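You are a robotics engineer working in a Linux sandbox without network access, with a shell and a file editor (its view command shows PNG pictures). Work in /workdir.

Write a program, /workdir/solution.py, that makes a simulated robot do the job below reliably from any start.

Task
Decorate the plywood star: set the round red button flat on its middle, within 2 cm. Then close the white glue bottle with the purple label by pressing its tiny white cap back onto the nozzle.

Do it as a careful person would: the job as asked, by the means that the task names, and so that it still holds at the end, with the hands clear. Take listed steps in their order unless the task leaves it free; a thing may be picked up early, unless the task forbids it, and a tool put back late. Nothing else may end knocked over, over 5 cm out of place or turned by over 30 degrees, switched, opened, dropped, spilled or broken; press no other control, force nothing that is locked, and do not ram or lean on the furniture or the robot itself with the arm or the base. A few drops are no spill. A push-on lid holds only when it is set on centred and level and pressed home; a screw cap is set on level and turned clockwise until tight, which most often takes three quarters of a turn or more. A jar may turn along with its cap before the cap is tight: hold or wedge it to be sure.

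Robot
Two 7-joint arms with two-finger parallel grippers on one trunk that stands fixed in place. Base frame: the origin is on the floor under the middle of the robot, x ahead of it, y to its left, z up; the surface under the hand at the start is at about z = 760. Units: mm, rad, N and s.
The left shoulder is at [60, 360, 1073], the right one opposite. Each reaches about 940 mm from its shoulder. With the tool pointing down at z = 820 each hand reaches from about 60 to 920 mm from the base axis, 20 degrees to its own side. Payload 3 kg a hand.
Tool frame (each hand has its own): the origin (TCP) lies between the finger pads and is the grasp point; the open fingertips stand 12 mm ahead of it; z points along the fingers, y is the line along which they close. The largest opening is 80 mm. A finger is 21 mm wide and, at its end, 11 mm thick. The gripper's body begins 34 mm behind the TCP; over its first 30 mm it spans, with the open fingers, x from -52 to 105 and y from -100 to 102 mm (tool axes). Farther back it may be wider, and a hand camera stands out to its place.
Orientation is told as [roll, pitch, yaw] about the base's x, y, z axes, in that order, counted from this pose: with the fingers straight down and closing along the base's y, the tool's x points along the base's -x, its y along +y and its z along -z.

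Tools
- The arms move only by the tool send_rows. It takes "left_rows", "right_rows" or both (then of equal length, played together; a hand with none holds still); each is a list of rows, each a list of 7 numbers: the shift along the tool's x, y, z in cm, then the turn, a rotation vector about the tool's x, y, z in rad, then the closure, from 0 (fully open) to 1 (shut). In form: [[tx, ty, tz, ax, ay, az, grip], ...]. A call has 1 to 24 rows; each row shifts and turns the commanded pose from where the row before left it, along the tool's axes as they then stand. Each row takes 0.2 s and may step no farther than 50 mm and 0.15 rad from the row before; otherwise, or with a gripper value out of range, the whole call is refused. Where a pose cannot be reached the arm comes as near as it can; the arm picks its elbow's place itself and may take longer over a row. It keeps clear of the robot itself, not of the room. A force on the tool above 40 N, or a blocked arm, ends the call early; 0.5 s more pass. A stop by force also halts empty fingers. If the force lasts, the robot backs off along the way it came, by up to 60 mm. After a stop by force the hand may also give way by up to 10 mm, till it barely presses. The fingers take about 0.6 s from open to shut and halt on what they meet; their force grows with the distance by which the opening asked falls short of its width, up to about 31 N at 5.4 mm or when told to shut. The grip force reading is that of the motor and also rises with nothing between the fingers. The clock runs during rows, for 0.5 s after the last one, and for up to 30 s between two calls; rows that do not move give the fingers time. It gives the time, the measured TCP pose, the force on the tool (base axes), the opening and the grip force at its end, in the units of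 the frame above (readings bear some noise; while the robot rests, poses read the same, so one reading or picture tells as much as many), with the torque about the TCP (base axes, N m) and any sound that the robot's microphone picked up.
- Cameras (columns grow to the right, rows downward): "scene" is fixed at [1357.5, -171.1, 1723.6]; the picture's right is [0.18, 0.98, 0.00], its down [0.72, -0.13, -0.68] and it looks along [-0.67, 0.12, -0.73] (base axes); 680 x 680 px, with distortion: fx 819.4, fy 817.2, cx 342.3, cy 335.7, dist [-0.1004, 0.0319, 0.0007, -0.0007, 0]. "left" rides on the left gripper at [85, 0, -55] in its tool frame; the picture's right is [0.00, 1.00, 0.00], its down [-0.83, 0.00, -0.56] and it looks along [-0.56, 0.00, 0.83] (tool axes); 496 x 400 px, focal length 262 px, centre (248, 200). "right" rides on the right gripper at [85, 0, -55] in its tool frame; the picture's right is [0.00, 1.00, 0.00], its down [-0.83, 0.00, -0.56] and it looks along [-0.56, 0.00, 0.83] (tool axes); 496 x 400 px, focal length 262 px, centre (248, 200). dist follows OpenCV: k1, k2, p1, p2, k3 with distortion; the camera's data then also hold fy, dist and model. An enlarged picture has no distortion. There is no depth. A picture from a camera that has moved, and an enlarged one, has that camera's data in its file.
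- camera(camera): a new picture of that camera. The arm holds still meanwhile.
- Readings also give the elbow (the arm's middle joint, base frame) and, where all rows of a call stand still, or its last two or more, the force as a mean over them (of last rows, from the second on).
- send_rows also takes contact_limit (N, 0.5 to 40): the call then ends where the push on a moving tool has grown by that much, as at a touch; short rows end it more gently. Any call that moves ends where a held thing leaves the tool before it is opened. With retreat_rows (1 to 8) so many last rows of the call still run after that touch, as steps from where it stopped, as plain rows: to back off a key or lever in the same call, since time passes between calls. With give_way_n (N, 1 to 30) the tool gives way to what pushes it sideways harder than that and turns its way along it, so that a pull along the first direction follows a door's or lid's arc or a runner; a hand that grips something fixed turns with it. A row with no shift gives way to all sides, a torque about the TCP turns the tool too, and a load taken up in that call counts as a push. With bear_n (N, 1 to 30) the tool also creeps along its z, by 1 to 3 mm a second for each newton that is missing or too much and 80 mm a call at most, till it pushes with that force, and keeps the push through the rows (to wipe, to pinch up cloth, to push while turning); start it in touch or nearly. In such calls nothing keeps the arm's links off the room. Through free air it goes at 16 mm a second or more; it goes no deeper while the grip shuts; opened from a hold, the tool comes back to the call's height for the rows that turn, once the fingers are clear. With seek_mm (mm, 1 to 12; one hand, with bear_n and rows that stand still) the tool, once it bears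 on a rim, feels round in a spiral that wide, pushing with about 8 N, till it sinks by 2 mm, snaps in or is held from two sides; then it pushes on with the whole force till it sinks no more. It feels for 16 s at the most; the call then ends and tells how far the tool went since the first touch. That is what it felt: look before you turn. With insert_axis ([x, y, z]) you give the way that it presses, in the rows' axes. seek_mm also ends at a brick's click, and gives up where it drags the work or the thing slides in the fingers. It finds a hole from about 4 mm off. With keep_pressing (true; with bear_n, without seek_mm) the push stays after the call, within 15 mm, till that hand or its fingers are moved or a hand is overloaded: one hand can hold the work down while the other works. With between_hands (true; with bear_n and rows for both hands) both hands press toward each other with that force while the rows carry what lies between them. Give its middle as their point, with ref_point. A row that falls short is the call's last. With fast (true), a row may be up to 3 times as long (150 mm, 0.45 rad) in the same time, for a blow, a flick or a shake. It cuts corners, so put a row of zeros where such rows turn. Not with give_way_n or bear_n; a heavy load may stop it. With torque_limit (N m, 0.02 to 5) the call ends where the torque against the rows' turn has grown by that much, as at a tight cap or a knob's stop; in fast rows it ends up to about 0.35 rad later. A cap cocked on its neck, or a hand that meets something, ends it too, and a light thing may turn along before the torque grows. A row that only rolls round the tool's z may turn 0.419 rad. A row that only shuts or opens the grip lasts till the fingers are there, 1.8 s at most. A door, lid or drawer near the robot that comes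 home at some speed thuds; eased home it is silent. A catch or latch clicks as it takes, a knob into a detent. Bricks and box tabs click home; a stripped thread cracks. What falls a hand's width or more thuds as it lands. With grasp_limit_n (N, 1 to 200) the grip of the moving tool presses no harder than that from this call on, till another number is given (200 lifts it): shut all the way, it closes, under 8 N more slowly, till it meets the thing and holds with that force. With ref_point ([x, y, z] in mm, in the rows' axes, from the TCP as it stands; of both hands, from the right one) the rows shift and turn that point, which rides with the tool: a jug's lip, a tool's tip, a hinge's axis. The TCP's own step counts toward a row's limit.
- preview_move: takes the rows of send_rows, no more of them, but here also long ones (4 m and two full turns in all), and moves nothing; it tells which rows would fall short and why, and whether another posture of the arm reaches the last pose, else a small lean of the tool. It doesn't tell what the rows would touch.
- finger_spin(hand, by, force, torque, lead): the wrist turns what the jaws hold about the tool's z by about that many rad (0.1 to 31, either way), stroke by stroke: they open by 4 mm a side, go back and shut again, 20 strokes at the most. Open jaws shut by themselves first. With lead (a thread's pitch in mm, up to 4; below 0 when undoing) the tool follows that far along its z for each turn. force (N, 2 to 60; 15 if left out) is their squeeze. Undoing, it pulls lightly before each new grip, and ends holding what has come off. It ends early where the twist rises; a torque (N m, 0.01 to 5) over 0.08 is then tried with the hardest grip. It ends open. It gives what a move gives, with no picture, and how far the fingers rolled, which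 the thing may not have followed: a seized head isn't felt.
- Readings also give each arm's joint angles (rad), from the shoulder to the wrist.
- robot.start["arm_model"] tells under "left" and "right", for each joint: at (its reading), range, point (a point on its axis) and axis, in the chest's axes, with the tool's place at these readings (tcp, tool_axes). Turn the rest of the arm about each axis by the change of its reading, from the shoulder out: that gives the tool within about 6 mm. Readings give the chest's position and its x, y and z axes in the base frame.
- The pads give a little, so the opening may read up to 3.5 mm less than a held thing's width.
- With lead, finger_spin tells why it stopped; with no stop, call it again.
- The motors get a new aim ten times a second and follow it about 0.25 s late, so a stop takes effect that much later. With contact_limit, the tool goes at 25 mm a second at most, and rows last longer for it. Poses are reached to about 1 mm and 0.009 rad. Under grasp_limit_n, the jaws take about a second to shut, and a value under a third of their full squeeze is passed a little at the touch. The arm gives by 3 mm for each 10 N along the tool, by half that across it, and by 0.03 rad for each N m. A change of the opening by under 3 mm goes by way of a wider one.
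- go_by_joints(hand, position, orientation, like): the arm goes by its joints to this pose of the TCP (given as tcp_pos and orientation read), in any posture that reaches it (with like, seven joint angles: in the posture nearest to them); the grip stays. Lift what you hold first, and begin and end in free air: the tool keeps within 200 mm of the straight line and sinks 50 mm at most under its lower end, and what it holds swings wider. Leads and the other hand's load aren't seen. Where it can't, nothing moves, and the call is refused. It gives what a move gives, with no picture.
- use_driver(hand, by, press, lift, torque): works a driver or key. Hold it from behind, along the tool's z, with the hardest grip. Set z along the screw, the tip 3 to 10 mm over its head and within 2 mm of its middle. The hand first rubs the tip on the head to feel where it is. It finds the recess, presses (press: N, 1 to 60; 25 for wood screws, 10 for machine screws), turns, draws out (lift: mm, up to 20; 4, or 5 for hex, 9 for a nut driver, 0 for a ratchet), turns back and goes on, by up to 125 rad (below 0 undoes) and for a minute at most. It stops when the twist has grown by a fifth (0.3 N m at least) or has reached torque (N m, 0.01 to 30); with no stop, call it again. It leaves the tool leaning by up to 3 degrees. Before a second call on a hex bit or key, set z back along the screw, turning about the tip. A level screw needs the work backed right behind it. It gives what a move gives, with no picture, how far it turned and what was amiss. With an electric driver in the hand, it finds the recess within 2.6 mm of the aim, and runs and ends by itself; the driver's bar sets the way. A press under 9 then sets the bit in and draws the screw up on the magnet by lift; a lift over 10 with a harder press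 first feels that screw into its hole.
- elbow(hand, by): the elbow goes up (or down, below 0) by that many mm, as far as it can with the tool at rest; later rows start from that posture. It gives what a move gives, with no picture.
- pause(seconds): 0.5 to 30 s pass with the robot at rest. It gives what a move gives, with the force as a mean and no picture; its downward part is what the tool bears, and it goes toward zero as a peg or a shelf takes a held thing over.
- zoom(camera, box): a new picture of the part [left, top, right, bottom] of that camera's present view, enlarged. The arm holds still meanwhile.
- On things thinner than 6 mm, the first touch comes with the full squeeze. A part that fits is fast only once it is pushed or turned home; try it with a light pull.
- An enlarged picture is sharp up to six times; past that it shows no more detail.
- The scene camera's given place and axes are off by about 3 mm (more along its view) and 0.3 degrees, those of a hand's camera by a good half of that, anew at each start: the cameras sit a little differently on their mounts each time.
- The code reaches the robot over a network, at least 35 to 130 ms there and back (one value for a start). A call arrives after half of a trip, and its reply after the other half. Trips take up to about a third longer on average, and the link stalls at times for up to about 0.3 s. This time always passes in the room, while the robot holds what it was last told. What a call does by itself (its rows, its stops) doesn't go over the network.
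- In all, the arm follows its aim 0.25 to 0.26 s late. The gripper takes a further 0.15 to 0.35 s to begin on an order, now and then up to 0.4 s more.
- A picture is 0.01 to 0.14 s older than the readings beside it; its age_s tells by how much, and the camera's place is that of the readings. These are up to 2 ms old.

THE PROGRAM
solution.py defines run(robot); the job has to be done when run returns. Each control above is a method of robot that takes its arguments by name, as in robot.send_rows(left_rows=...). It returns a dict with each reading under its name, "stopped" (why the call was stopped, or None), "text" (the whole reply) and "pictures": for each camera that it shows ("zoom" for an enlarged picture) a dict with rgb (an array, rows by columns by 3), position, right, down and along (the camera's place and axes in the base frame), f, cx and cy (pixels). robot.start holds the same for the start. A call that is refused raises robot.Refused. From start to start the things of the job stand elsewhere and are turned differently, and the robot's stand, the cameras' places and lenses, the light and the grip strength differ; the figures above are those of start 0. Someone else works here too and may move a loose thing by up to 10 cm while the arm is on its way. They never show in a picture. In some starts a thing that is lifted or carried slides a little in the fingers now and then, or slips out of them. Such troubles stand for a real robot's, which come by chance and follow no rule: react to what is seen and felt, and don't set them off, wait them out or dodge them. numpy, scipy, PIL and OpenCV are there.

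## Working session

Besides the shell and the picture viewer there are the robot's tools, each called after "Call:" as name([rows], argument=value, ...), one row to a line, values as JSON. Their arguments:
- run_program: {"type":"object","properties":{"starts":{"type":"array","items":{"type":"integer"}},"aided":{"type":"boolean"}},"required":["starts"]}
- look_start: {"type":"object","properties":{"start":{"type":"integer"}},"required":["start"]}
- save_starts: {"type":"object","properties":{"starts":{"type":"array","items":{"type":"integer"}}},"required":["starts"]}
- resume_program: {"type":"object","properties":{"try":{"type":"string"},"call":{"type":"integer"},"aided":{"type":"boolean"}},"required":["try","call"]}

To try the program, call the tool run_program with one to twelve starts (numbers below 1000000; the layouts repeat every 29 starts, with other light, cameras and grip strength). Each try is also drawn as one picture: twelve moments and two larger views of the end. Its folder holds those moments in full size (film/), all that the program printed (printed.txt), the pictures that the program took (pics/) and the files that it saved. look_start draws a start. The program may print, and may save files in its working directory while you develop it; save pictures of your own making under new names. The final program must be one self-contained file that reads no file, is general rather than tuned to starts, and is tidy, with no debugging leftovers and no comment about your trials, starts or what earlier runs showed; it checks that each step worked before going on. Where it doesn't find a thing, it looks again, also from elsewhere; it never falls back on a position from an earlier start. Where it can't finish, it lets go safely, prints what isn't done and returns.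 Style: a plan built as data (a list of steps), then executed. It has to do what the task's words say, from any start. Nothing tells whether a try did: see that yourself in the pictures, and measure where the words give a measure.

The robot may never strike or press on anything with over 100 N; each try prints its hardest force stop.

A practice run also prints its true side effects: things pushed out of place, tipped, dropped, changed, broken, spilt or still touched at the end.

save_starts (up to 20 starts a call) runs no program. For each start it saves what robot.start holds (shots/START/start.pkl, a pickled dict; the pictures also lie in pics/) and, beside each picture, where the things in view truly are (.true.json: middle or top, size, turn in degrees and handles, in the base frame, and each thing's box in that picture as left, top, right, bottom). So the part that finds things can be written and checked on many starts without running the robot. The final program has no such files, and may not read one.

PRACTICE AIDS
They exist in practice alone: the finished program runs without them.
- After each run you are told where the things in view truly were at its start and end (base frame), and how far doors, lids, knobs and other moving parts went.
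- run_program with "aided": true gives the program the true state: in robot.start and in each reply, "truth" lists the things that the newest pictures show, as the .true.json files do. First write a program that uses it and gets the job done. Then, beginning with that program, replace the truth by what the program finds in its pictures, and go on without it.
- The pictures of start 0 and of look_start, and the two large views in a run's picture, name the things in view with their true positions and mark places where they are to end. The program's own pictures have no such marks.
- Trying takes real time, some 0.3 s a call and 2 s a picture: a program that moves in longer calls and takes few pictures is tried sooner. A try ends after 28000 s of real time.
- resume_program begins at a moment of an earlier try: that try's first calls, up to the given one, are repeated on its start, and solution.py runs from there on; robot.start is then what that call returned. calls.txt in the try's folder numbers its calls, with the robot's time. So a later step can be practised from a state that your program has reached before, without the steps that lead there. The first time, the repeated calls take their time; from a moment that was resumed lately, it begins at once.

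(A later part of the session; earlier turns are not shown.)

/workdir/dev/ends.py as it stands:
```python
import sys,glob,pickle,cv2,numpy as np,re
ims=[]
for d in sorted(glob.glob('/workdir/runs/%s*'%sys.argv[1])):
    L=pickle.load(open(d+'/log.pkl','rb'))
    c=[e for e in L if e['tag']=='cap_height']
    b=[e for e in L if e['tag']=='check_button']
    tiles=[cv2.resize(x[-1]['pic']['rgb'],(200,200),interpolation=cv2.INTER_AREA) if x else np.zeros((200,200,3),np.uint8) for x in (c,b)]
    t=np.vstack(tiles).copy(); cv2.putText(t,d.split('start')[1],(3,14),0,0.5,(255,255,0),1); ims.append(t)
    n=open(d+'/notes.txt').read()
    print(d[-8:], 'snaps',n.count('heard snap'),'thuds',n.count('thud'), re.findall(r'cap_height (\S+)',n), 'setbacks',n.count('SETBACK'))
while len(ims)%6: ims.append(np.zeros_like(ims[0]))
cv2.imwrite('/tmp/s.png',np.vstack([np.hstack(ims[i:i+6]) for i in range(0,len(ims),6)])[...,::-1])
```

Call:
run_program(starts=[109,110,111,112,113,114,115,116,117,118,119,120], aided=false)

```text
start 109: the program ran to its end; ended at 252 s after 152 calls; force stops 0; side effects: none; picture: runs/034_start109/film.png
truly, at the start (base frame, mm): button middle [480.0, -187.0, 762.0], turned 95.0 degrees; plywood star middle [731.0, 32.0, 763.0], turned -102.0 degrees; glue bottle middle [719.0, 129.0, 823.0], turned 60.0 degrees; stud pot middle [522.0, -134.0, 769.0], turned -90.0 degrees; stud pot lid middle [572.0, -189.0, 764.0], turned -90.0 degrees; gift tag middle [570.0, -285.0, 761.0], turned -84.0 degrees; tweezers leaf middle [558.0, -23.0, 767.0], turned to -0.0 degrees (shut 0.0, open 5.0); tweezers middle [558.0, -14.0, 767.0], turned -35.0 degrees; cutting mat middle [550.0, 250.0, 761.0], turned -90.0 degrees;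 elf right lower leg middle [561.0, 254.0, 763.0], turned to 0.0 degrees (shut 0.0, open 45.0); pick-up tool middle [562.0, 90.0, 768.0], turned -20.0 degrees; white card middle [559.0, 106.0, 762.0]; pick-up tool cap middle [544.0, 40.0, 768.0], turned -20.0 degrees; gift tag middle [675.0, -285.0, 761.0], turned -94.0 degrees; embossing folder middle [584.0, -430.0, 822.0], turned to -0.0 degrees (shut 0.0, open 100.0); elf right thigh middle [616.0, 279.0, 763.0], turned to 0.0 degrees (shut 0.0, open 40.0)
truly, at the end (base frame, mm): button middle [727.0, 33.0, 767.0], turned 105.0 degrees; plywood star middle [731.0, 32.0, 763.0], turned -102.0 degrees; glue bottle middle [721.0, 125.0, 823.0], turned 61.0 degrees; embossing folder middle [584.0, -430.0, 822.0], turned to -0.0 degrees (shut 0.0, open 100.0); press bed middle [595.0, -430.0, 816.0], slid to 0.0 (shut 0.0, open 172.0); eraser middle [360.0, -540.0, 766.0], turned -20.0 degrees; ball stylus middle [426.0, 558.0, 767.0], turned -128.0 degrees; pencil middle [295.0, -430.0, 764.0], turned -82.0 degrees; press crank middle [680.0, -454.0, 848.0], turned to 0.0 degrees (shut 0.0, open 1080.0); elf left lower leg middle [530.0, 349.0, 763.0], turned to -0.0 degrees (shut 0.0, open -45.0); elf left thigh middle [595.0, 351.0, 763.0], turned to -0.0 degrees (shut 0.0, open -40.0); embossing press middle [680.0, -430.0, 818.0], turned -90.0 degrees; gift tag middle [570.0, -285.0, 761.0], turned -84.0 degrees; elf left forearm middle [654.0, 436.0, 763.0], turned to -0.0 degrees (shut 0.0, open -80.0); cutting mat middle [550.0, 250.0, 761.0], turned -90.0 degrees; elf right lower leg middle [561.0, 254.0, 763.0], turned to 0.0 degrees (shut 0.0, open 45.0)
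truly, parts that move: tweezers leaf turns from 0 (shut) to 5 (open) degrees: -0 at the start, -0 to -0 on the way, -0 at the end; elf right lower leg turns from 0 (shut) to 45 (open) degrees: 0 at the start, 0 to 0 on the way, 0 at the end; embossing folder turns from 0 (shut) to 100 (open) degrees: -0 at the start, -0 to -0 on the way, -0 at the end; elf right thigh turns from 0 (shut) to 40 (open) degrees: 0 at the start, 0 to 0 on the way, 0 at the end; elf left lower leg turns from 0 (shut) to -45 (open) degrees: -0 at the start, -0 to -0 on the way, -0 at the end; press bed slides from 0 (shut) to 172 (open) mm: 0 at the start, 0 to 0 on the way, 0 at the end; elf left thigh turns from 0 (shut) to -40 (open) degrees: -0 at the start, -0 to -0 on the way, -0 at the end; postal scale tare button slides from 0 (shut) to 2 (open) mm: -0 at the start, -0 to -0 on the way, -0 at the end
The button lies on the star.
The glue bottle is closed.

start 110: the program ran to its end; ended at 248 s after 148 calls; force stops 0; side effects: none; picture: runs/034_start110/film.png
truly, at the start (base frame, mm): button middle [694.0, -140.0, 762.0], turned -49.0 degrees; plywood star middle [734.0, -42.0, 763.0], turned -97.0 degrees; glue bottle middle [719.0, 129.0, 823.0], turned 60.0 degrees; embossing folder middle [584.0, -430.0, 822.0], turned to -0.0 degrees (shut 0.0, open 100.0); press crank middle [680.0, -454.0, 848.0], turned to 0.0 degrees (shut 0.0, open 1080.0); press bed middle [595.0, -430.0, 816.0], slid to 0.0 (shut 0.0, open 172.0); gift tag middle [570.0, -285.0, 761.0], turned -84.0 degrees; stud pot lid middle [572.0, -189.0, 764.0], turned -90.0 degrees; gift tag middle [675.0, -285.0, 761.0], turned -94.0 degrees; postal scale tare button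 middle [751.0, -255.0, 779.0], slid to -0.0 (shut 0.0, open 2.0); embossing press middle [680.0, -430.0, 818.0], turned -90.0 degrees; stud pot middle [522.0, -134.0, 769.0], turned -90.0 degrees; elf right lower leg middle [561.0, 254.0, 763.0], turned to 0.0 degrees (shut 0.0, open 45.0); cutting mat middle [550.0, 250.0, 761.0], turned -90.0 degrees; elf right thigh middle [616.0, 279.0, 763.0], turned to 0.0 degrees (shut 0.0, open 40.0); pick-up tool middle [562.0, 90.0, 768.0], turned -20.0 degrees
truly, at the end (base frame, mm): button middle [731.0, -40.0, 767.0], turned -49.0 degrees; plywood star middle [734.0, -42.0, 763.0], turned -97.0 degrees; glue bottle middle [720.0, 125.0, 823.0], turned 60.0 degrees; embossing folder middle [584.0, -430.0, 822.0], turned to -0.0 degrees (shut 0.0, open 100.0); press bed middle [595.0, -430.0, 816.0], slid to 0.0 (shut 0.0, open 172.0); eraser middle [360.0, -540.0, 766.0], turned -20.0 degrees; press crank middle [680.0, -454.0, 848.0], turned to 0.0 degrees (shut 0.0, open 1080.0); pencil middle [295.0, -430.0, 764.0], turned -82.0 degrees; elf left lower leg middle [530.0, 349.0, 763.0], turned to -0.0 degrees (shut 0.0, open -45.0); elf left thigh middle [595.0, 351.0, 763.0], turned to -0.0 degrees (shut 0.0, open -40.0); embossing press middle [680.0, -430.0, 818.0], turned -90.0 degrees; gift tag middle [570.0, -285.0, 761.0], turned -84.0 degrees; elf left forearm middle [654.0, 436.0, 763.0], turned to -0.0 degrees (shut 0.0, open -80.0); cutting mat middle [550.0, 250.0, 761.0], turned -90.0 degrees; elf right lower leg middle [561.0, 254.0, 763.0], turned to 0.0 degrees (shut 0.0, open 45.0); elf right thigh middle [616.0, 279.0, 763.0], turned to 0.0 degrees (shut 0.0, open 40.0)
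truly, parts that move: embossing folder turns from 0 (shut) to 100 (open) degrees: -0 at the start, -0 to -0 on the way, -0 at the end; press crank turns from 0 (shut) to 1080 (open) degrees: 0 at the start, 0 to 0 on the way, 0 at the end; press bed slides from 0 (shut) to 172 (open) mm: 0 at the start, 0 to 0 on the way, 0 at the end; postal scale tare button slides from 0 (shut) to 2 (open) mm: -0 at the start, -0 to -0 on the way, -0 at the end; elf right lower leg turns from 0 (shut) to 45 (open) degrees: 0 at the start, 0 to 0 on the way, 0 at the end; elf right thigh turns from 0 (shut) to 40 (open) degrees: 0 at the start, 0 to 0 on the way, 0 at the end; elf left lower leg turns from 0 (shut) to -45 (open) degrees: -0 at the start, -0 to -0 on the way, -0 at the end; elf left thigh turns from 0 (shut) to -40 (open) degrees: -0 at the start, -0 to -0 on the way, -0 at the end
The button lies on the star.
The glue bottle is closed.

start 111: the program ran to its end; ended at 430 s after 256 calls; force stops 0; side effects: none; picture: runs/034_start111/film.png
truly, at the start (base frame, mm): button middle [508.0, -232.0, 762.0], turned -42.0 degrees; plywood star middle [703.0, -38.0, 763.0], turned 99.0 degrees; glue bottle middle [719.0, 129.0, 823.0], turned 60.0 degrees; stud pot middle [522.0, -134.0, 769.0], turned -90.0 degrees; stud pot lid middle [572.0, -189.0, 764.0], turned -90.0 degrees; cutting mat middle [550.0, 250.0, 761.0], turned -90.0 degrees; elf right lower leg middle [561.0, 254.0, 763.0], turned to 0.0 degrees (shut 0.0, open 45.0); tweezers leaf middle [558.0, -23.0, 767.0], turned to -0.0 degrees (shut 0.0, open 5.0); tweezers middle [558.0, -14.0, 767.0], turned -35.0 degrees; elf left lower leg middle [530.0, 349.0, 763.0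], turned to -0.0 degrees (shut 0.0, open -45.0); elf right thigh middle [616.0, 279.0, 763.0], turned to 0.0 degrees (shut 0.0, open 40.0); white card middle [559.0, 106.0, 762.0]; pick-up tool middle [562.0, 91.0, 768.0], turned -20.0 degrees; gift tag middle [570.0, -285.0, 761.0], turned -84.0 degrees; elf left thigh middle [595.0, 351.0, 763.0], turned to -0.0 degrees (shut 0.0, open -40.0); pick-up tool cap middle [544.0, 40.0, 768.0], turned -20.0 degrees
truly, at the end (base frame, mm): button middle [707.0, -38.0, 767.0], turned -41.0 degrees; plywood star middle [703.0, -38.0, 763.0], turned 99.0 degrees; glue bottle middle [710.0, 126.0, 823.0], turned 64.0 degrees; embossing folder middle [584.0, -430.0, 822.0], turned to -0.0 degrees (shut 0.0, open 100.0); press bed middle [595.0, -430.0, 816.0], slid to 0.0 (shut 0.0, open 172.0); ball stylus middle [426.0, 558.0, 767.0], turned -128.0 degrees; eraser middle [360.0, -540.0, 766.0], turned -20.0 degrees; pencil middle [295.0, -430.0, 764.0], turned -82.0 degrees; press crank middle [680.0, -453.0, 848.0], turned to 0.0 degrees (shut 0.0, open 1080.0); elf left lower leg middle [530.0, 349.0, 763.0], turned to -0.0 degrees (shut 0.0, open -45.0); elf left thigh middle [595.0, 351.0, 763.0], turned to -0.0 degrees (shut 0.0, open -40.0); embossing press middle [680.0, -430.0, 818.0], turned -90.0 degrees; gift tag middle [570.0, -285.0, 761.0], turned -84.0 degrees; elf left forearm middle [654.0, 436.0, 763.0], turned to -0.0 degrees (shut 0.0, open -80.0); cutting mat middle [550.0, 250.0, 761.0], turned -90.0 degrees; elf right lower leg middle [561.0, 254.0, 763.0], turned to 0.0 degrees (shut 0.0, open 45.0)
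truly, parts that move: elf right lower leg turns from 0 (shut) to 45 (open) degrees: 0 at the start, 0 to 0 on the way, 0 at the end; tweezers leaf turns from 0 (shut) to 5 (open) degrees: -0 at the start, -0 to -0 on the way, -0 at the end; elf left lower leg turns from 0 (shut) to -45 (open) degrees: -0 at the start, -0 to -0 on the way, -0 at the end; elf right thigh turns from 0 (shut) to 40 (open) degrees: 0 at the start, 0 to 0 on the way, 0 at the end; elf left thigh turns from 0 (shut) to -40 (open) degrees: -0 at the start, -0 to -0 on the way, -0 at the end; elf left forearm turns from 0 (shut) to -80 (open) degrees: -0 at the start, -0 to -0 on the way, -0 at the end; postal scale tare button slides from 0 (shut) to 2 (open) mm: -0 at the start, -0 to -0 on the way, -0 at the end; embossing folder turns from 0 (shut) to 100 (open) degrees: -0 at the start, -0 to -0 on the way, -0 at the end
Could not press the cap on: the cap does not come to rest over the nozzle.
The button lies on the star.
The glue bottle is closed.

start 112: the program ran to its end; ended at 251 s after 148 calls; force stops 0; side effects: none; picture: runs/034_start112/film.png
truly, at the start (base frame, mm): button middle [524.0, -177.0, 762.0], turned -88.0 degrees; plywood star middle [722.0, 10.0, 763.0], turned 6.0 degrees; glue bottle middle [719.0, 179.0, 823.0], turned 60.0 degrees; stud pot middle [522.0, -84.0, 769.0], turned -90.0 degrees; stud pot lid middle [572.0, -139.0, 764.0], turned -90.0 degrees; gift tag middle [570.0, -235.0, 761.0], turned -84.0 degrees; tweezers leaf middle [558.0, 27.0, 767.0], turned to -0.0 degrees (shut 0.0, open 5.0); elf right lower leg middle [561.0, 304.0, 763.0], turned to 0.0 degrees (shut 0.0, open 45.0); cutting mat middle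 [550.0, 300.0, 761.0], turned -90.0 degrees; tweezers middle [558.0, 36.0, 767.0], turned -35.0 degrees; elf right thigh middle [616.0, 329.0, 763.0], turned to 0.0 degrees (shut 0.0, open 40.0); elf left lower leg middle [530.0, 399.0, 763.0], turned to -0.0 degrees (shut 0.0, open -45.0); white card middle [559.0, 156.0, 762.0]; pick-up tool middle [562.0, 140.0, 768.0], turned -20.0 degrees; elf left thigh middle [595.0, 401.0, 763.0], turned to -0.0 degrees (shut 0.0, open -40.0); gift tag middle [675.0, -235.0, 761.0], turned -94.0 degrees
truly, at the end (base frame, mm): button middle [724.0, 5.0, 767.0], turned -86.0 degrees; plywood star middle [722.0, 10.0, 763.0], turned 6.0 degrees; glue bottle middle [718.0, 178.0, 823.0], turned 60.0 degrees; embossing folder middle [584.0, -380.0, 822.0], turned to -0.0 degrees (shut 0.0, open 100.0); press bed middle [595.0, -380.0, 816.0], slid to 0.0 (shut 0.0, open 172.0); eraser middle [360.0, -490.0, 766.0], turned -20.0 degrees; elf left lower leg middle [530.0, 399.0, 763.0], turned to -0.0 degrees (shut 0.0, open -45.0); press crank middle [680.0, -404.0, 848.0], turned to 0.0 degrees (shut 0.0, open 1080.0); pencil middle [295.0, -380.0, 764.0], turned -82.0 degrees; ball stylus middle [426.0, 608.0, 767.0], turned -128.0 degrees; elf left thigh middle [595.0, 401.0, 763.0], turned to -0.0 degrees (shut 0.0, open -40.0); cutting mat middle [550.0, 300.0, 761.0], turned -90.0 degrees; elf right lower leg middle [561.0, 304.0, 763.0], turned to 0.0 degrees (shut 0.0, open 45.0); embossing press middle [680.0, -380.0, 818.0], turned -90.0 degrees; elf right thigh middle [616.0, 329.0, 763.0], turned to 0.0 degrees (shut 0.0, open 40.0); elf left forearm middle [654.0, 486.0, 763.0], turned to -0.0 degrees (shut 0.0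, open -80.0)
truly, parts that move: tweezers leaf turns from 0 (shut) to 5 (open) degrees: -0 at the start, -0 to -0 on the way, -0 at the end; elf right lower leg turns from 0 (shut) to 45 (open) degrees: 0 at the start, 0 to 0 on the way, 0 at the end; elf right thigh turns from 0 (shut) to 40 (open) degrees: 0 at the start, 0 to 0 on the way, 0 at the end; elf left lower leg turns from 0 (shut) to -45 (open) degrees: -0 at the start, -0 to -0 on the way, -0 at the end; elf left thigh turns from 0 (shut) to -40 (open) degrees: -0 at the start, -0 to -0 on the way, -0 at the end; elf left forearm turns from 0 (shut) to -80 (open) degrees: -0 at the start, -0 to -0 on the way, -0 at the end; postal scale tare button slides from 0 (shut) to 2 (open) mm: -0 at the start, -0 to -0 on the way, -0 at the end; embossing folder turns from 0 (shut) to 100 (open) degrees: -0 at the start, -0 to -0 on the way, -0 at the end
Could not pick up the button: the button is not where it was.
The button lies on the star.
The glue bottle is closed.

start 113: the program ran to its end; ended at 264 s after 163 calls; force stops 0; side effects: none; picture: runs/034_start113/film.png
truly, at the start (base frame, mm): button middle [429.0, -261.0, 762.0], turned -110.0 degrees; plywood star middle [677.0, -29.0, 763.0], turned -36.0 degrees; glue bottle middle [669.0, 129.0, 823.0], turned 60.0 degrees; elf right thigh middle [566.0, 279.0, 763.0], turned to 0.0 degrees (shut 0.0, open 40.0); elf right lower leg middle [511.0, 254.0, 763.0], turned to 0.0 degrees (shut 0.0, open 45.0); elf left thigh middle [545.0, 351.0, 763.0], turned to -0.0 degrees (shut 0.0, open -40.0); stud pot middle [472.0, -134.0, 769.0], turned -90.0 degrees; cutting mat middle [500.0, 250.0, 761.0], turned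 -90.0 degrees; stud pot lid middle [522.0, -189.0, 764.0], turned -90.0 degrees; elf left lower leg middle [480.0, 349.0, 763.0], turned to -0.0 degrees (shut 0.0, open -45.0); elf right forearm middle [648.0, 242.0, 763.0], turned to 0.0 degrees (shut 0.0, open 80.0); elf right upper arm middle [681.0, 287.0, 763.0], turned to 0.0 degrees (shut 0.0, open 60.0); tweezers leaf middle [508.0, -23.0, 767.0], turned to -0.0 degrees (shut 0.0, open 5.0); gift tag middle [520.0, -285.0, 761.0], turned -84.0 degrees; elf left forearm middle [604.0, 436.0, 763.0], turned to -0.0 degrees (shut 0.0, open -80.0); elf left upper arm middle [654.0, 409.0, 763.0], turned to 0.0 degrees (shut 0.0, open -60.0)
truly, at the end (base frame, mm): button middle [674.0, -33.0, 767.0], turned -91.0 degrees; plywood star middle [677.0, -29.0, 763.0], turned -36.0 degrees; glue bottle middle [665.0, 127.0, 823.0], turned 63.0 degrees; embossing folder middle [534.0, -430.0, 822.0], turned to -0.0 degrees (shut 0.0, open 100.0); press bed middle [545.0, -430.0, 816.0], slid to 0.0 (shut 0.0, open 172.0); press crank middle [630.0, -454.0, 848.0], turned to 0.0 degrees (shut 0.0, open 1080.0); elf left lower leg middle [480.0, 349.0, 763.0], turned to -0.0 degrees (shut 0.0, open -45.0); ball stylus middle [376.0, 558.0, 767.0], turned -128.0 degrees; eraser middle [310.0, -540.0, 766.0], turned -20.0 degrees; embossing press middle [630.0, -430.0, 818.0], turned -90.0 degrees; elf left thigh middle [545.0, 351.0, 763.0], turned to -0.0 degrees (shut 0.0, open -40.0); elf left forearm middle [604.0, 436.0, 763.0], turned to -0.0 degrees (shut 0.0, open -80.0); pencil middle [245.0, -430.0, 764.0], turned -82.0 degrees; gift tag middle [520.0, -285.0, 761.0], turned -84.0 degrees; elf right lower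 leg middle [511.0, 254.0, 763.0], turned to 0.0 degrees (shut 0.0, open 45.0); cutting mat middle [500.0, 250.0, 761.0], turned -90.0 degrees
truly, parts that move: elf right thigh turns from 0 (shut) to 40 (open) degrees: 0 at the start, 0 to 0 on the way, 0 at the end; elf right lower leg turns from 0 (shut) to 45 (open) degrees: 0 at the start, 0 to 0 on the way, 0 at the end; elf left thigh turns from 0 (shut) to -40 (open) degrees: -0 at the start, -0 to -0 on the way, -0 at the end; elf left lower leg turns from 0 (shut) to -45 (open) degrees: -0 at the start, -0 to -0 on the way, -0 at the end; elf right forearm turns from 0 (shut) to 80 (open) degrees: 0 at the start, 0 to 0 on the way, 0 at the end; elf right upper arm turns from 0 (shut) to 60 (open) degrees: 0 at the start, 0 to 0 on the way, 0 at the end; tweezers leaf turns from 0 (shut) to 5 (open) degrees: -0 at the start, -0 to -0 on the way, -0 at the end; elf left forearm turns from 0 (shut) to -80 (open) degrees: -0 at the start, -0 to -0 on the way, -0 at the end
The button lies on the star.
The glue bottle is closed.

start 114: the program ran to its end; ended at 256 s after 155 calls; force stops 0; side effects: none; picture: runs/034_start114/film.png
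truly, at the start (base frame, mm): button middle [692.0, -236.0, 762.0], turned 72.0 degrees; plywood star middle [731.0, -84.0, 763.0], turned 94.0 degrees; glue bottle middle [769.0, 79.0, 823.0], turned 60.0 degrees; cutting mat middle [600.0, 200.0, 761.0], turned -90.0 degrees; elf right lower leg middle [611.0, 204.0, 763.0], turned to 0.0 degrees (shut 0.0, open 45.0); elf left lower leg middle [580.0, 299.0, 763.0], turned to -0.0 degrees (shut 0.0, open -45.0); stud pot middle [572.0, -184.0, 769.0], turned -90.0 degrees; white card middle [609.0, 56.0, 762.0]; elf right thigh middle [666.0, 229.0, 763.0], turned to 0.0 degrees (shut 0.0, open 40.0); pick-up tool middle [612.0, 40.0, 768.0], turned -20.0 degrees; elf left thigh middle [645.0, 301.0, 763.0], turned to -0.0 degrees (shut 0.0, open -40.0); stud pot lid middle [622.0, -239.0, 764.0], turned -90.0 degrees; pick-up tool cap middle [594.0, -10.0, 768.0], turned -20.0 degrees; gift tag middle [620.0, -335.0, 761.0], turned -84.0 degrees; tweezers leaf middle [608.0, -73.0, 767.0], turned to -0.0 degrees (shut 0.0, open 5.0); tweezers middle [608.0, -64.0, 767.0], turned -35.0 degrees
truly, at the end (base frame, mm): button middle [737.0, -82.0, 767.0], turned 49.0 degrees; plywood star middle [731.0, -84.0, 763.0], turned 94.0 degrees; glue bottle middle [772.0, 76.0, 823.0], turned 59.0 degrees; pencil middle [345.0, -480.0, 764.0], turned -82.0 degrees; embossing folder middle [634.0, -480.0, 822.0], turned to -0.0 degrees (shut 0.0, open 100.0); eraser middle [410.0, -590.0, 766.0], turned -20.0 degrees; press bed middle [645.0, -480.0, 816.0], slid to 0.0 (shut 0.0, open 172.0); elf left lower leg middle [580.0, 299.0, 763.0], turned to -0.0 degrees (shut 0.0, open -45.0); gift tag middle [620.0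, -335.0, 761.0], turned -84.0 degrees; press crank middle [730.0, -504.0, 848.0], turned to 0.0 degrees (shut 0.0, open 1080.0); elf left thigh middle [645.0, 301.0, 763.0], turned to -0.0 degrees (shut 0.0, open -40.0); embossing press middle [730.0, -480.0, 818.0], turned -90.0 degrees; elf left forearm middle [704.0, 386.0, 763.0], turned to -0.0 degrees (shut 0.0, open -80.0); stud pot lid middle [622.0, -239.0, 764.0], turned -90.0 degrees; stud pot middle [572.0, -184.0, 769.0], turned -90.0 degrees; cutting mat middle [600.0, 200.0, 761.0], turned -90.0 degrees
truly, parts that move: elf right lower leg turns from 0 (shut) to 45 (open) degrees: 0 at the start, 0 to 0 on the way, 0 at the end; elf left lower leg turns from 0 (shut) to -45 (open) degrees: -0 at the start, -0 to -0 on the way, -0 at the end; elf right thigh turns from 0 (shut) to 40 (open) degrees: 0 at the start, 0 to 0 on the way, 0 at the end; elf left thigh turns from 0 (shut) to -40 (open) degrees: -0 at the start, -0 to -0 on the way, -0 at the end; tweezers leaf turns from 0 (shut) to 5 (open) degrees: -0 at the start, -0 to -0 on the way, -0 at the end; elf left forearm turns from 0 (shut) to -80 (open) degrees: -0 at the start, -0 to -0 on the way, -0 at the end; embossing folder turns from 0 (shut) to 100 (open) degrees: -0 at the start, -0 to -0 on the way, -0 at the end; postal scale tare button slides from 0 (shut) to 2 (open) mm: -0 at the start, -0 to -0 on the way, -0 at the end
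Could not pick up the button: the button is not where it was.
The button lies on the star.
The glue bottle is closed.

start 115: the program ran to its end; ended at 298 s after 175 calls; force stops 0; side effects: none; picture: runs/034_start115/film.png
truly, at the start (base frame, mm): button middle [530.0, -156.0, 762.0], turned 34.0 degrees; plywood star middle [685.0, -23.0, 763.0], turned -179.0 degrees; glue bottle middle [669.0, 79.0, 823.0], turned 60.0 degrees; elf left forearm middle [604.0, 386.0, 763.0], turned to -0.0 degrees (shut 0.0, open -80.0); elf left upper arm middle [654.0, 359.0, 763.0], turned to 0.0 degrees (shut 0.0, open -60.0); elf left thigh middle [545.0, 301.0, 763.0], turned to -0.0 degrees (shut 0.0, open -40.0); paper elf middle [702.0, 308.0, 764.0], turned -90.0 degrees; elf right thigh middle [566.0, 229.0, 763.0], turned to 0.0 degrees (shut 0.0, open 40.0); elf right upper arm middle [681.0, 237.0, 763.0], turned to 0.0 degrees (shut 0.0, open 60.0); stud pot lid middle [522.0, -239.0, 764.0], turned -90.0 degrees; elf left lower leg middle [480.0, 299.0, 763.0], turned to -0.0 degrees (shut 0.0, open -45.0); stud pot middle [472.0, -184.0, 769.0], turned -90.0 degrees; elf right forearm middle [648.0, 192.0, 763.0], turned to 0.0 degrees (shut 0.0, open 80.0); elf right lower leg middle [511.0, 204.0, 763.0], turned to 0.0 degrees (shut 0.0, open 45.0); gift tag middle [520.0, -335.0, 761.0], turned -84.0 degrees; cutting mat middle [500.0, 200.0, 761.0], turned -90.0 degrees
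truly, at the end (base frame, mm): button middle [686.0, -18.0, 767.0], turned 104.0 degrees; plywood star middle [685.0, -23.0, 763.0], turned -179.0 degrees; glue bottle middle [670.0, 79.0, 823.0], turned 60.0 degrees; embossing folder middle [534.0, -480.0, 822.0], turned to -0.0 degrees (shut 0.0, open 100.0); press bed middle [545.0, -480.0, 816.0], slid to 0.0 (shut 0.0, open 172.0); press crank middle [630.0, -504.0, 848.0], turned to 0.0 degrees (shut 0.0, open 1080.0); ball stylus middle [376.0, 508.0, 767.0], turned -128.0 degrees; gift tag middle [520.0, -335.0, 761.0], turned -84.0 degrees; embossing press middle [630.0, -480.0, 818.0], turned -90.0 degrees; elf left lower leg middle [480.0, 299.0, 763.0], turned to -0.0 degrees (shut 0.0, open -45.0); eraser middle [310.0, -590.0, 766.0], turned -20.0 degrees; pencil middle [245.0, -480.0, 764.0], turned -82.0 degrees; gem tray middle [470.0, 630.0, 764.0], turned -86.0 degrees; elf left forearm middle [604.0, 386.0, 763.0], turned to -0.0 degrees (shut 0.0, open -80.0); elf left thigh middle [545.0, 301.0, 763.0], turned to -0.0 degrees (shut 0.0, open -40.0); stud pot lid middle [522.0, -239.0, 764.0], turned -90.0 degrees
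truly, parts that move: elf left forearm turns from 0 (shut) to -80 (open) degrees: -0 at the start, -0 to -0 on the way, -0 at the end; elf left upper arm turns from 0 (shut) to -60 (open) degrees: 0 at the start, 0 to 0 on the way, 0 at the end; elf left thigh turns from 0 (shut) to -40 (open) degrees: -0 at the start, -0 to -0 on the way, -0 at the end; elf right thigh turns from 0 (shut) to 40 (open) degrees: 0 at the start, 0 to 0 on the way, 0 at the end; elf right upper arm turns from 0 (shut) to 60 (open) degrees: 0 at the start, 0 to 0 on the way, 0 at the end; elf left lower leg turns from 0 (shut) to -45 (open) degrees: -0 at the start, -0 to -0 on the way, -0 at the end; elf right forearm turns from 0 (shut) to 80 (open) degrees: 0 at the start, 0 to 0 on the way, 0 at the end; elf right lower leg turns from 0 (shut) to 45 (open) degrees: 0 at the start, 0 to 0 on the way, 0 at the end
Could not pick up the button: the fingers missed the button.
The button lies on the star.
The glue bottle is closed.

start 116: the program ran to its end; ended at 252 s after 149 calls; force stops 0; side effects: none; picture: runs/034_start116/film.png
truly, at the start (base frame, mm): button middle [665.0, -157.0, 762.0], turned 100.0 degrees; plywood star middle [750.0, -4.0, 763.0], turned 14.0 degrees; glue bottle middle [719.0, 129.0, 823.0], turned 60.0 degrees; stud pot middle [522.0, -134.0, 769.0], turned -90.0 degrees; stud pot lid middle [572.0, -189.0, 764.0], turned -90.0 degrees; gift tag middle [570.0, -285.0, 761.0], turned -84.0 degrees; elf left lower leg middle [530.0, 349.0, 763.0], turned to -0.0 degrees (shut 0.0, open -45.0); elf left thigh middle [595.0, 351.0, 763.0], turned to -0.0 degrees (shut 0.0, open -40.0); elf right lower leg middle [561.0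, 254.0, 763.0], turned to 0.0 degrees (shut 0.0, open 45.0); cutting mat middle [550.0, 250.0, 761.0], turned -90.0 degrees; elf right thigh middle [616.0, 279.0, 763.0], turned to 0.0 degrees (shut 0.0, open 40.0); tweezers leaf middle [558.0, -23.0, 767.0], turned to -0.0 degrees (shut 0.0, open 5.0); tweezers middle [558.0, -14.0, 767.0], turned -35.0 degrees; embossing folder middle [584.0, -430.0, 822.0], turned to -0.0 degrees (shut 0.0, open 100.0); press bed middle [595.0, -430.0, 816.0], slid to 0.0 (shut 0.0, open 172.0); elf left forearm middle [654.0, 436.0, 763.0], turned to -0.0 degrees (shut 0.0, open -80.0)
truly, at the end (base frame, mm): button middle [752.0, -10.0, 767.0], turned 0.0 degrees; plywood star middle [750.0, -4.0, 763.0], turned 14.0 degrees; glue bottle middle [716.0, 128.0, 823.0], turned 60.0 degrees; embossing folder middle [584.0, -430.0, 822.0], turned to -0.0 degrees (shut 0.0, open 100.0); press bed middle [595.0, -430.0, 816.0], slid to 0.0 (shut 0.0, open 172.0); eraser middle [360.0, -540.0, 766.0], turned -20.0 degrees; ball stylus middle [426.0, 558.0, 767.0], turned -128.0 degrees; pencil middle [295.0, -430.0, 764.0], turned -82.0 degrees; press crank middle [680.0, -453.0, 848.0], turned to 0.0 degrees (shut 0.0, open 1080.0); elf left lower leg middle [530.0, 349.0, 763.0], turned to -0.0 degrees (shut 0.0, open -45.0); elf left thigh middle [595.0, 351.0, 763.0], turned to -0.0 degrees (shut 0.0, open -40.0); embossing press middle [680.0, -430.0, 818.0], turned -90.0 degrees; gift tag middle [570.0, -285.0, 761.0], turned -84.0 degrees; elf left forearm middle [654.0, 436.0, 763.0], turned to -0.0 degrees (shut 0.0, open -80.0); cutting mat middle [550.0, 250.0, 761.0], turned -90.0 degrees; elf right lower leg middle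 [561.0, 254.0, 763.0], turned to 0.0 degrees (shut 0.0, open 45.0)
truly, parts that move: elf left lower leg turns from 0 (shut) to -45 (open) degrees: -0 at the start, -0 to -0 on the way, -0 at the end; elf left thigh turns from 0 (shut) to -40 (open) degrees: -0 at the start, -0 to -0 on the way, -0 at the end; elf right lower leg turns from 0 (shut) to 45 (open) degrees: 0 at the start, 0 to 0 on the way, 0 at the end; elf right thigh turns from 0 (shut) to 40 (open) degrees: 0 at the start, 0 to 0 on the way, 0 at the end; tweezers leaf turns from 0 (shut) to 5 (open) degrees: -0 at the start, -0 to -0 on the way, -0 at the end; embossing folder turns from 0 (shut) to 100 (open) degrees: -0 at the start, -0 to -0 on the way, -0 at the end; press bed slides from 0 (shut) to 172 (open) mm: 0 at the start, 0 to 0 on the way, 0 at the end; elf left forearm turns from 0 (shut) to -80 (open) degrees: -0 at the start, -0 to -0 on the way, -0 at the end
The button lies on the star.
The glue bottle is closed.

start 117: the program ran to its end; ended at 286 s after 166 calls; force stops 0; side effects: none; picture: runs/034_start117/film.png
truly, at the start (base frame, mm): button middle [660.0, -201.0, 762.0], turned -124.0 degrees; plywood star middle [708.0, -23.0, 763.0], turned -111.0 degrees; glue bottle middle [719.0, 129.0, 823.0], turned 60.0 degrees; elf left lower leg middle [530.0, 349.0, 763.0], turned to -0.0 degrees (shut 0.0, open -45.0); elf right lower leg middle [561.0, 254.0, 763.0], turned to 0.0 degrees (shut 0.0, open 45.0); cutting mat middle [550.0, 250.0, 761.0], turned -90.0 degrees; elf left thigh middle [595.0, 351.0, 763.0], turned to -0.0 degrees (shut 0.0, open -40.0); elf right thigh middle [616.0, 279.0, 763.0], turned to 0.0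 degrees (shut 0.0, open 40.0); elf right forearm middle [698.0, 242.0, 763.0], turned to 0.0 degrees (shut 0.0, open 80.0); elf left forearm middle [654.0, 436.0, 763.0], turned to -0.0 degrees (shut 0.0, open -80.0); press crank middle [680.0, -454.0, 848.0], turned to 0.0 degrees (shut 0.0, open 1080.0); white card middle [559.0, 106.0, 762.0]; stud pot lid middle [572.0, -189.0, 764.0], turned -90.0 degrees; postal scale tare button middle [751.0, -255.0, 779.0], slid to -0.0 (shut 0.0, open 2.0); embossing folder middle [584.0, -430.0, 822.0], turned to -0.0 degrees (shut 0.0, open 100.0); pick-up tool middle [562.0, 90.0, 768.0], turned -20.0 degrees
truly, at the end (base frame, mm): button middle [704.0, -22.0, 767.0], turned -89.0 degrees; plywood star middle [708.0, -23.0, 763.0], turned -111.0 degrees; glue bottle middle [720.0, 130.0, 823.0], turned 61.0 degrees; embossing folder middle [584.0, -430.0, 822.0], turned to -0.0 degrees (shut 0.0, open 100.0); press bed middle [595.0, -430.0, 816.0], slid to 0.0 (shut 0.0, open 172.0); ball stylus middle [426.0, 558.0, 767.0], turned -128.0 degrees; eraser middle [360.0, -540.0, 766.0], turned -20.0 degrees; pencil middle [295.0, -430.0, 764.0], turned -82.0 degrees; press crank middle [680.0, -454.0, 848.0], turned to 0.0 degrees (shut 0.0, open 1080.0); elf left lower leg middle [530.0, 349.0, 763.0], turned to -0.0 degrees (shut 0.0, open -45.0); elf left thigh middle [595.0, 351.0, 763.0], turned to -0.0 degrees (shut 0.0, open -40.0); embossing press middle [680.0, -430.0, 818.0], turned -90.0 degrees; gift tag middle [570.0, -285.0, 761.0], turned -84.0 degrees; elf left forearm middle [654.0, 436.0, 763.0], turned to -0.0 degrees (shut 0.0, open -80.0); cutting mat middle [550.0, 250.0, 761.0], turned -90.0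 degrees; elf right lower leg middle [561.0, 254.0, 763.0], turned to 0.0 degrees (shut 0.0, open 45.0)
truly, parts that move: elf left lower leg turns from 0 (shut) to -45 (open) degrees: -0 at the start, -0 to -0 on the way, -0 at the end; elf right lower leg turns from 0 (shut) to 45 (open) degrees: 0 at the start, 0 to 0 on the way, 0 at the end; elf left thigh turns from 0 (shut) to -40 (open) degrees: -0 at the start, -0 to -0 on the way, -0 at the end; elf right thigh turns from 0 (shut) to 40 (open) degrees: 0 at the start, 0 to 0 on the way, 0 at the end; elf right forearm turns from 0 (shut) to 80 (open) degrees: 0 at the start, 0 to 0 on the way, 0 at the end; elf left forearm turns from 0 (shut) to -80 (open) degrees: -0 at the start, -0 to -0 on the way, -0 at the end; press crank turns from 0 (shut) to 1080 (open) degrees: 0 at the start, 0 to 0 on the way, 0 at the end; postal scale tare button slides from 0 (shut) to 2 (open) mm: -0 at the start, -0 to -0 on the way, -0 at the end
Could not pick up the button: the button is not where it was.
Could not make sure that the cap is home: the bottle is not where it was.
The button lies on the star.
The glue bottle is closed.

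start 118: the program ran to its end; ended at 444 s after 260 calls; force stops 0; side effects: none; picture: runs/034_start118/film.png
truly, at the start (base frame, mm): button middle [601.0, -241.0, 762.0], turned -135.0 degrees; plywood star middle [705.0, -26.0, 763.0], turned 13.0 degrees; glue bottle middle [669.0, 129.0, 823.0], turned 60.0 degrees; stud pot lid middle [522.0, -189.0, 764.0], turned -90.0 degrees; stud pot middle [472.0, -134.0, 769.0], turned -90.0 degrees; gift tag middle [520.0, -285.0, 761.0], turned -84.0 degrees; tweezers leaf middle [508.0, -23.0, 767.0], turned to -0.0 degrees (shut 0.0, open 5.0); gift tag middle [625.0, -285.0, 761.0], turned -94.0 degrees; tweezers middle [508.0, -14.0, 767.0], turned -35.0 degrees; postal scale tare button middle [701.0, -255.0, 779.0], slid to -0.0 (shut 0.0, open 2.0); embossing folder middle [534.0, -430.0, 822.0], turned to -0.0 degrees (shut 0.0, open 100.0); press bed middle [545.0, -430.0, 816.0], slid to 0.0 (shut 0.0, open 172.0); pick-up tool cap middle [494.0, 40.0, 768.0], turned -20.0 degrees; elf right forearm middle [648.0, 242.0, 763.0], turned to 0.0 degrees (shut 0.0, open 80.0); press crank middle [630.0, -454.0, 848.0], turned to 0.0 degrees (shut 0.0, open 1080.0); elf right upper arm middle [681.0, 287.0, 763.0], turned to 0.0 degrees (shut 0.0, open 60.0)
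truly, at the end (base frame, mm): button middle [704.0, -30.0, 767.0], turned -65.0 degrees; plywood star middle [705.0, -26.0, 763.0], turned 13.0 degrees; glue bottle middle [670.0, 128.0, 823.0], turned 63.0 degrees; embossing folder middle [534.0, -430.0, 822.0], turned to -0.0 degrees (shut 0.0, open 100.0); press bed middle [545.0, -430.0, 816.0], slid to 0.0 (shut 0.0, open 172.0); press crank middle [630.0, -454.0, 848.0], turned to 0.0 degrees (shut 0.0, open 1080.0); elf left lower leg middle [480.0, 349.0, 763.0], turned to -0.0 degrees (shut 0.0, open -45.0); eraser middle [310.0, -540.0, 766.0], turned -20.0 degrees; embossing press middle [630.0, -430.0, 818.0], turned -90.0 degrees; elf left thigh middle [545.0, 351.0, 763.0], turned to 0.0 degrees (shut 0.0, open -40.0); elf left forearm middle [604.0, 436.0, 763.0], turned to 0.0 degrees (shut 0.0, open -80.0); pencil middle [245.0, -430.0, 764.0], turned -82.0 degrees; gift tag middle [520.0, -285.0, 761.0], turned -84.0 degrees; elf right lower leg middle [511.0, 254.0, 763.0], turned to 0.0 degrees (shut 0.0, open 45.0); cutting mat middle [500.0, 250.0, 761.0], turned -90.0 degrees; elf right thigh middle [566.0, 279.0, 763.0], turned to -0.0 degrees (shut 0.0, open 40.0)
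truly, parts that move: tweezers leaf turns from 0 (shut) to 5 (open) degrees: -0 at the start, -0 to -0 on the way, -0 at the end; postal scale tare button slides from 0 (shut) to 2 (open) mm: -0 at the start, -0 to -0 on the way, -0 at the end; embossing folder turns from 0 (shut) to 100 (open) degrees: -0 at the start, -0 to -0 on the way, -0 at the end; press bed slides from 0 (shut) to 172 (open) mm: 0 at the start, 0 to 0 on the way, 0 at the end; elf right forearm turns from 0 (shut) to 80 (open) degrees: 0 at the start, 0 to 0 on the way, 0 at the end; press crank turns from 0 (shut) to 1080 (open) degrees: 0 at the start, 0 to 0 on the way, 0 at the end; elf right upper arm turns from 0 (shut) to 60 (open) degrees: 0 at the start, 0 to 0 on the way, 0 at the end; elf left lower leg turns from 0 (shut) to -45 (open) degrees: -0 at the start, -0 to -0 on the way, -0 at the end
Could not bring the cap over the nozzle: stopped in row 16 (left hand): the held thing left the tool; the commanded pose is now the measured one.
The button lies on the star.
The glue bottle is closed.

start 119: the program ran to its end; ended at 268 s after 161 calls; force stops 0; side effects: none; picture: runs/034_start119/film.png
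truly, at the start (base frame, mm): button middle [459.0, -170.0, 762.0], turned -125.0 degrees; plywood star middle [751.0, -7.0, 763.0], turned -94.0 degrees; glue bottle middle [719.0, 129.0, 823.0], turned 60.0 degrees; postal scale tare button middle [751.0, -255.0, 779.0], slid to -0.0 (shut 0.0, open 2.0); gift tag middle [675.0, -285.0, 761.0], turned -94.0 degrees; stud pot lid middle [572.0, -189.0, 764.0], turned -90.0 degrees; gift tag middle [570.0, -285.0, 761.0], turned -84.0 degrees; press crank middle [680.0, -454.0, 848.0], turned to 0.0 degrees (shut 0.0, open 1080.0); embossing folder middle [584.0, -430.0, 822.0], turned to -0.0 degrees (shut 0.0, open 100.0); press bed middle [595.0, -430.0, 816.0], slid to 0.0 (shut 0.0, open 172.0); stud pot middle [522.0, -134.0, 769.0], turned -90.0 degrees; embossing press middle [680.0, -430.0, 818.0], turned -90.0 degrees; cutting mat middle [550.0, 250.0, 761.0], turned -90.0 degrees; elf right lower leg middle [561.0, 254.0, 763.0], turned to 0.0 degrees (shut 0.0, open 45.0); elf left lower leg middle [530.0, 349.0, 763.0], turned to -0.0 degrees (shut 0.0, open -45.0); postal scale middle [837.0, -200.0, 769.0], turned -90.0 degrees
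truly, at the end (base frame, mm): button middle [749.0, -7.0, 767.0], turned 116.0 degrees; plywood star middle [751.0, -7.0, 763.0], turned -94.0 degrees; glue bottle middle [720.0, 130.0, 823.0], turned 60.0 degrees; embossing folder middle [584.0, -430.0, 822.0], turned to -0.0 degrees (shut 0.0, open 100.0); press bed middle [595.0, -430.0, 816.0], slid to 0.0 (shut 0.0, open 172.0); eraser middle [360.0, -540.0, 766.0], turned -20.0 degrees; pencil middle [295.0, -430.0, 764.0], turned -82.0 degrees; press crank middle [680.0, -454.0, 848.0], turned to 0.0 degrees (shut 0.0, open 1080.0); elf left lower leg middle [530.0, 349.0, 763.0], turned to -0.0 degrees (shut 0.0, open -45.0); embossing press middle [680.0, -430.0, 818.0], turned -90.0 degrees; gift tag middle [570.0, -285.0, 761.0], turned -84.0 degrees; elf left forearm middle [654.0, 436.0, 763.0], turned to -0.0 degrees (shut 0.0, open -80.0); cutting mat middle [550.0, 250.0, 761.0], turned -90.0 degrees; elf right lower leg middle [561.0, 254.0, 763.0], turned to 0.0 degrees (shut 0.0, open 45.0); elf right thigh middle [616.0, 279.0, 763.0], turned to 0.0 degrees (shut 0.0, open 40.0); elf left upper arm middle [704.0, 409.0, 763.0], turned to 0.0 degrees (shut 0.0, open -60.0)
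truly, parts that move: postal scale tare button slides from 0 (shut) to 2 (open) mm: -0 at the start, -0 to -0 on the way, -0 at the end; press crank turns from 0 (shut) to 1080 (open) degrees: 0 at the start, 0 to 0 on the way, 0 at the end; embossing folder turns from 0 (shut) to 100 (open) degrees: -0 at the start, -0 to -0 on the way, -0 at the end; press bed slides from 0 (shut) to 172 (open) mm: 0 at the start, 0 to 0 on the way, 0 at the end; elf right lower leg turns from 0 (shut) to 45 (open) degrees: 0 at the start, 0 to 0 on the way, 0 at the end; elf left lower leg turns from 0 (shut) to -45 (open) degrees: -0 at the start, -0 to -0 on the way, -0 at the end; tweezers leaf turns from 0 (shut) to 5 (open) degrees: -0 at the start, -0 to -0 on the way, -0 at the end; dial turns from 0 (shut) to 355 (open) degrees: 0 at the start, 0 to 0 on the way, 0 at the end
Could not pick up the button: the button is not where it was.
The button lies on the star.
The glue bottle is closed.

start 120: the program ran to its end; ended at 289 s after 172 calls; force stops 0; side effects: none; picture: runs/034_start120/film.png
truly, at the start (base frame, mm): button middle [653.0, -143.0, 762.0], turned -36.0 degrees; plywood star middle [679.0, -33.0, 763.0], turned 90.0 degrees; glue bottle middle [719.0, 129.0, 823.0], turned 60.0 degrees; postal scale tare button middle [751.0, -255.0, 779.0], slid to -0.0 (shut 0.0, open 2.0); elf right thigh middle [616.0, 279.0, 763.0], turned to 0.0 degrees (shut 0.0, open 40.0); stud pot lid middle [572.0, -189.0, 764.0], turned -90.0 degrees; elf right lower leg middle [561.0, 254.0, 763.0], turned to 0.0 degrees (shut 0.0, open 45.0); elf left thigh middle [595.0, 351.0, 763.0], turned to -0.0 degrees (shut 0.0, open -40.0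); gift tag middle [675.0, -285.0, 761.0], turned -94.0 degrees; cutting mat middle [550.0, 250.0, 761.0], turned -90.0 degrees; elf left lower leg middle [530.0, 349.0, 763.0], turned to -0.0 degrees (shut 0.0, open -45.0); elf right forearm middle [698.0, 242.0, 763.0], turned to 0.0 degrees (shut 0.0, open 80.0); stud pot middle [522.0, -134.0, 769.0], turned -90.0 degrees; postal scale middle [837.0, -200.0, 769.0], turned -90.0 degrees; gift tag middle [570.0, -285.0, 761.0], turned -84.0 degrees; elf right upper arm middle [731.0, 287.0, 763.0], turned to 0.0 degrees (shut 0.0, open 60.0)
truly, at the end (base frame, mm): button middle [681.0, -33.0, 767.0], turned -37.0 degrees; plywood star middle [679.0, -33.0, 763.0], turned 90.0 degrees; glue bottle middle [720.0, 127.0, 823.0], turned 60.0 degrees; embossing folder middle [584.0, -430.0, 822.0], turned to -0.0 degrees (shut 0.0, open 100.0); press bed middle [595.0, -430.0, 816.0], slid to 0.0 (shut 0.0, open 172.0); eraser middle [360.0, -540.0, 766.0], turned -20.0 degrees; pencil middle [295.0, -430.0, 764.0], turned -82.0 degrees; press crank middle [680.0, -453.0, 848.0], turned to 0.0 degrees (shut 0.0, open 1080.0); elf left lower leg middle [530.0, 349.0, 763.0], turned to -0.0 degrees (shut 0.0, open -45.0); elf left thigh middle [595.0, 351.0, 763.0], turned to -0.0 degrees (shut 0.0, open -40.0); embossing press middle [680.0, -430.0, 818.0], turned -90.0 degrees; gift tag middle [570.0, -285.0, 761.0], turned -84.0 degrees; elf left forearm middle [654.0, 436.0, 763.0], turned to -0.0 degrees (shut 0.0, open -80.0); cutting mat middle [550.0, 250.0, 761.0], turned -90.0 degrees; elf right lower leg middle [561.0, 254.0, 763.0], turned to 0.0 degrees (shut 0.0, open 45.0); elf right thigh middle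 [616.0, 279.0, 763.0], turned to 0.0 degrees (shut 0.0, open 40.0)
truly, parts that move: postal scale tare button slides from 0 (shut) to 2 (open) mm: -0 at the start, -0 to -0 on the way, -0 at the end; elf right thigh turns from 0 (shut) to 40 (open) degrees: 0 at the start, 0 to 0 on the way, 0 at the end; elf right lower leg turns from 0 (shut) to 45 (open) degrees: 0 at the start, 0 to 0 on the way, 0 at the end; elf left thigh turns from 0 (shut) to -40 (open) degrees: -0 at the start, -0 to -0 on the way, -0 at the end; elf left lower leg turns from 0 (shut) to -45 (open) degrees: -0 at the start, -0 to -0 on the way, -0 at the end; elf right forearm turns from 0 (shut) to 80 (open) degrees: 0 at the start, 0 to 0 on the way, 0 at the end; elf right upper arm turns from 0 (shut) to 60 (open) degrees: 0 at the start, 0 to 0 on the way, 0 at the end; press crank turns from 0 (shut) to 1080 (open) degrees: 0 at the start, 0 to 0 on the way, 0 at the end
Could not pick up the button: the fingers missed the button.
The button lies on the star.
The glue bottle is closed.
```

```bash
cd /workdir && python3 dev/ends.py 034; f(){ sed -n "/^$2/,/^$3/p" runs/034_start$1/notes.txt | grep -v -e ease_off | sed -e 's/true \[nan nan nan\]//g; s/  */ /g; s/(left hand): the force on the tool changed by as muc//; s/array//g' | cut -c1-130; }; f 111 "bring the cap" "put the bottle"; echo; f 117 "make room" "put the bottle"
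```

```text
start109 snaps 1 thuds 0 ['-0.25'] setbacks 0
start110 snaps 1 thuds 0 ['-0.25'] setbacks 0
start111 snaps 1 thuds 0 ['-0.75'] setbacks 1
start112 snaps 1 thuds 0 ['-1.25'] setbacks 1
start113 snaps 1 thuds 0 ['-0.75', '-2.00'] setbacks 0
start114 snaps 1 thuds 0 ['-1.75'] setbacks 1
start115 snaps 1 thuds 0 ['-0.25'] setbacks 1
start116 snaps 1 thuds 0 ['-0.75'] setbacks 0
start117 snaps 1 thuds 0 ['-2.00'] setbacks 2
start118 snaps 1 thuds 1 ['-1.25'] setbacks 1
start119 snaps 1 thuds 0 ['-0.50'] setbacks 1
start120 snaps 1 thuds 0 ['0.00'] setbacks 1
bring the cap over the nozzle [call 92, t=150.5]
 grip 8.50
 low_route [[ 677.6 198.6 -132.5 0. ]
 [ 608. 195. -75. 0. ]]
press the cap on [call 103, t=174.9]
 measure_cap rel [ -2.4 1.6 137.1] tilt -3.83 score 0.71 intool [-7.8 3.8 7. ]
 measure_cap rel [ 0.3 -4.2 140.6] tilt -3.83 score 0.57 intool [-5.3 1. 16.5]
 measure_cap rel [ -2.1 7.6 156.4] tilt -0.08 score 0.51 intool [6.7 1.2 7.8]
 measure_cap rel [ 2.5 -8.7 133.5] tilt -3.83 score 0.63 intool [-5.2 1.5 16.9]
 measure_cap rel [ -1.6 6. 152.9] tilt -0.08 score 0.50 intool [ 2.3 1. 11.1]
 measure_cap rel [ 1.5 -5.2 137.4] tilt -3.83 score 0.62 intool [-5.5 1.3 16.7]
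 SETBACK the cap does not come to rest over the nozzle
lay down a badly held cap [call 137, t=217.2]
 drift [ 1.5 -2.1 -4.3]
 feel_down 4.40 -191.25 0.00 [0.0, 0.2, -0.1]
find the bottle [call 150, t=250.8]
find the cap [call 153, t=258.6]
 see_cap [699.1 73.9 767. ] (([700.8, 73.2, 766.2]), ([ 1. , -0.2, 0. ]), 1.0) 
make room beside the cap [call 165, t=278.6]
 choose_cap_grasp [700.9 73.2 773. ] -191.25 0 True
 see_bottle [635.3 96.2 762. ] 
 grip 20.50
 feel_down -0.90 -161.57 0.00 [0.3, -0.3, 0.8]
 carry_bottle [614.5 146.2 762. ] 4.00 [614.2 146.5 762. ]
 see_bottle [615. 145.2 762. ] 
pick up the cap [call 178, t=300.5]
 hover_over_cap False [701.6 72.4 766.2] 0.94 
 drift [ 2.8 -2. 1.4]
 feel_down 1.00 -191.25 0.00 [0.0, -0.5, 0.3]
 grip 8.20
 drift [ 2.7 -1. -2.1]
bring the cap over the nozzle [call 195, t=325.2]
 grip 8.40
 low_route [[ 740.3 253.9 -191.2 0. ]
 [ 589.1 241.8 -75. 0. ]]
 drift [ 2.2 -3.3 -1. ]
press the cap on [call 206, t=351.9]
 measure_cap rel [ -4.5 1.1 137.2] tilt 0.04 score 0.58 intool [-6.5 4. 7. ]
 measure_cap rel [ 0.1 -0.9 138.5] tilt 0.06 score 0.59 intool [-5.3 1.3 14.6]
 stop stopped in row 20  [610.4 155.3 878.7] [611.1 154.5 885. ] [0.4, -0.8, 1.9] 8.40
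heard snap
 stop stopped in row 16  [610.4 155.3 876.9] [611.8 154. 883.5] [1.5, -1.0, 1.3] 8.40
 push_down True [610.9 154.8 883.6] 885.23
 drift [4.1 1.9 2.7]
make sure that the cap is home [call 220, t=375.9]
 cap_height -0.75 [nan nan nan]
put the bottle back [call 224, t=377.5]

make room beside the cap [call 75, t=120.2]
 choose_cap_grasp [740.3 136.1 773. ] -161.25 0 True
 see_bottle [719.7 126.4 762. ] 
 grip 20.30
 feel_down -0.60 -56.31 0.00 [-0.1, -0.8, 2.1]
 carry_bottle [647.9 79. 762. ] 4.00 [648.6 79.4 762. ]
 see_bottle [648. 78.5 762. ] 
pick up the cap [call 88, t=147.3]
 hover_over_cap False [741. 136.3 766.2] 0.95 
 feel_down 1.00 -161.25 0.00 [-0.7, -0.2, 0.0]
 grip 8.20
bring the cap over the nozzle [call 102, t=173.2]
 grip 8.10
 low_route [[ 681.5 187.6 -132.5 0. ]
 [ 622.2 175.1 -75. 0. ]]
press the cap on [call 113, t=197.6]
 measure_cap rel [ -2. 1.6 142.6] tilt -7.64 score 0.58 intool [-1.7 1.6 7. ]
 measure_cap rel [ 0.6 -2. 144.5] tilt -3.88 score 0.59 intool [-0. -0.5 12.3]
 stop stopped in row 20  [643.2 91.3 873.5] [644.3 90.7 879.8] [-0.1, 0.5, 3.5] 8.20
heard snap
 stop stopped in row 17  [643.2 91.3 871.7] [644.4 90.6 878.3] [-0.5, -0.2, 3.6] 8.20
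 push_down True [643.4 90.7 878.8] 880.02
make sure that the cap is home [call 133, t=228.7]
 SETBACK the bottle is not where it was
find the bottle [call 138, t=232.3]
make sure that the cap is home [call 144, t=244.6]
 cap_height -2.00 [nan nan nan]
put the bottle back [call 149, t=252.6]
```

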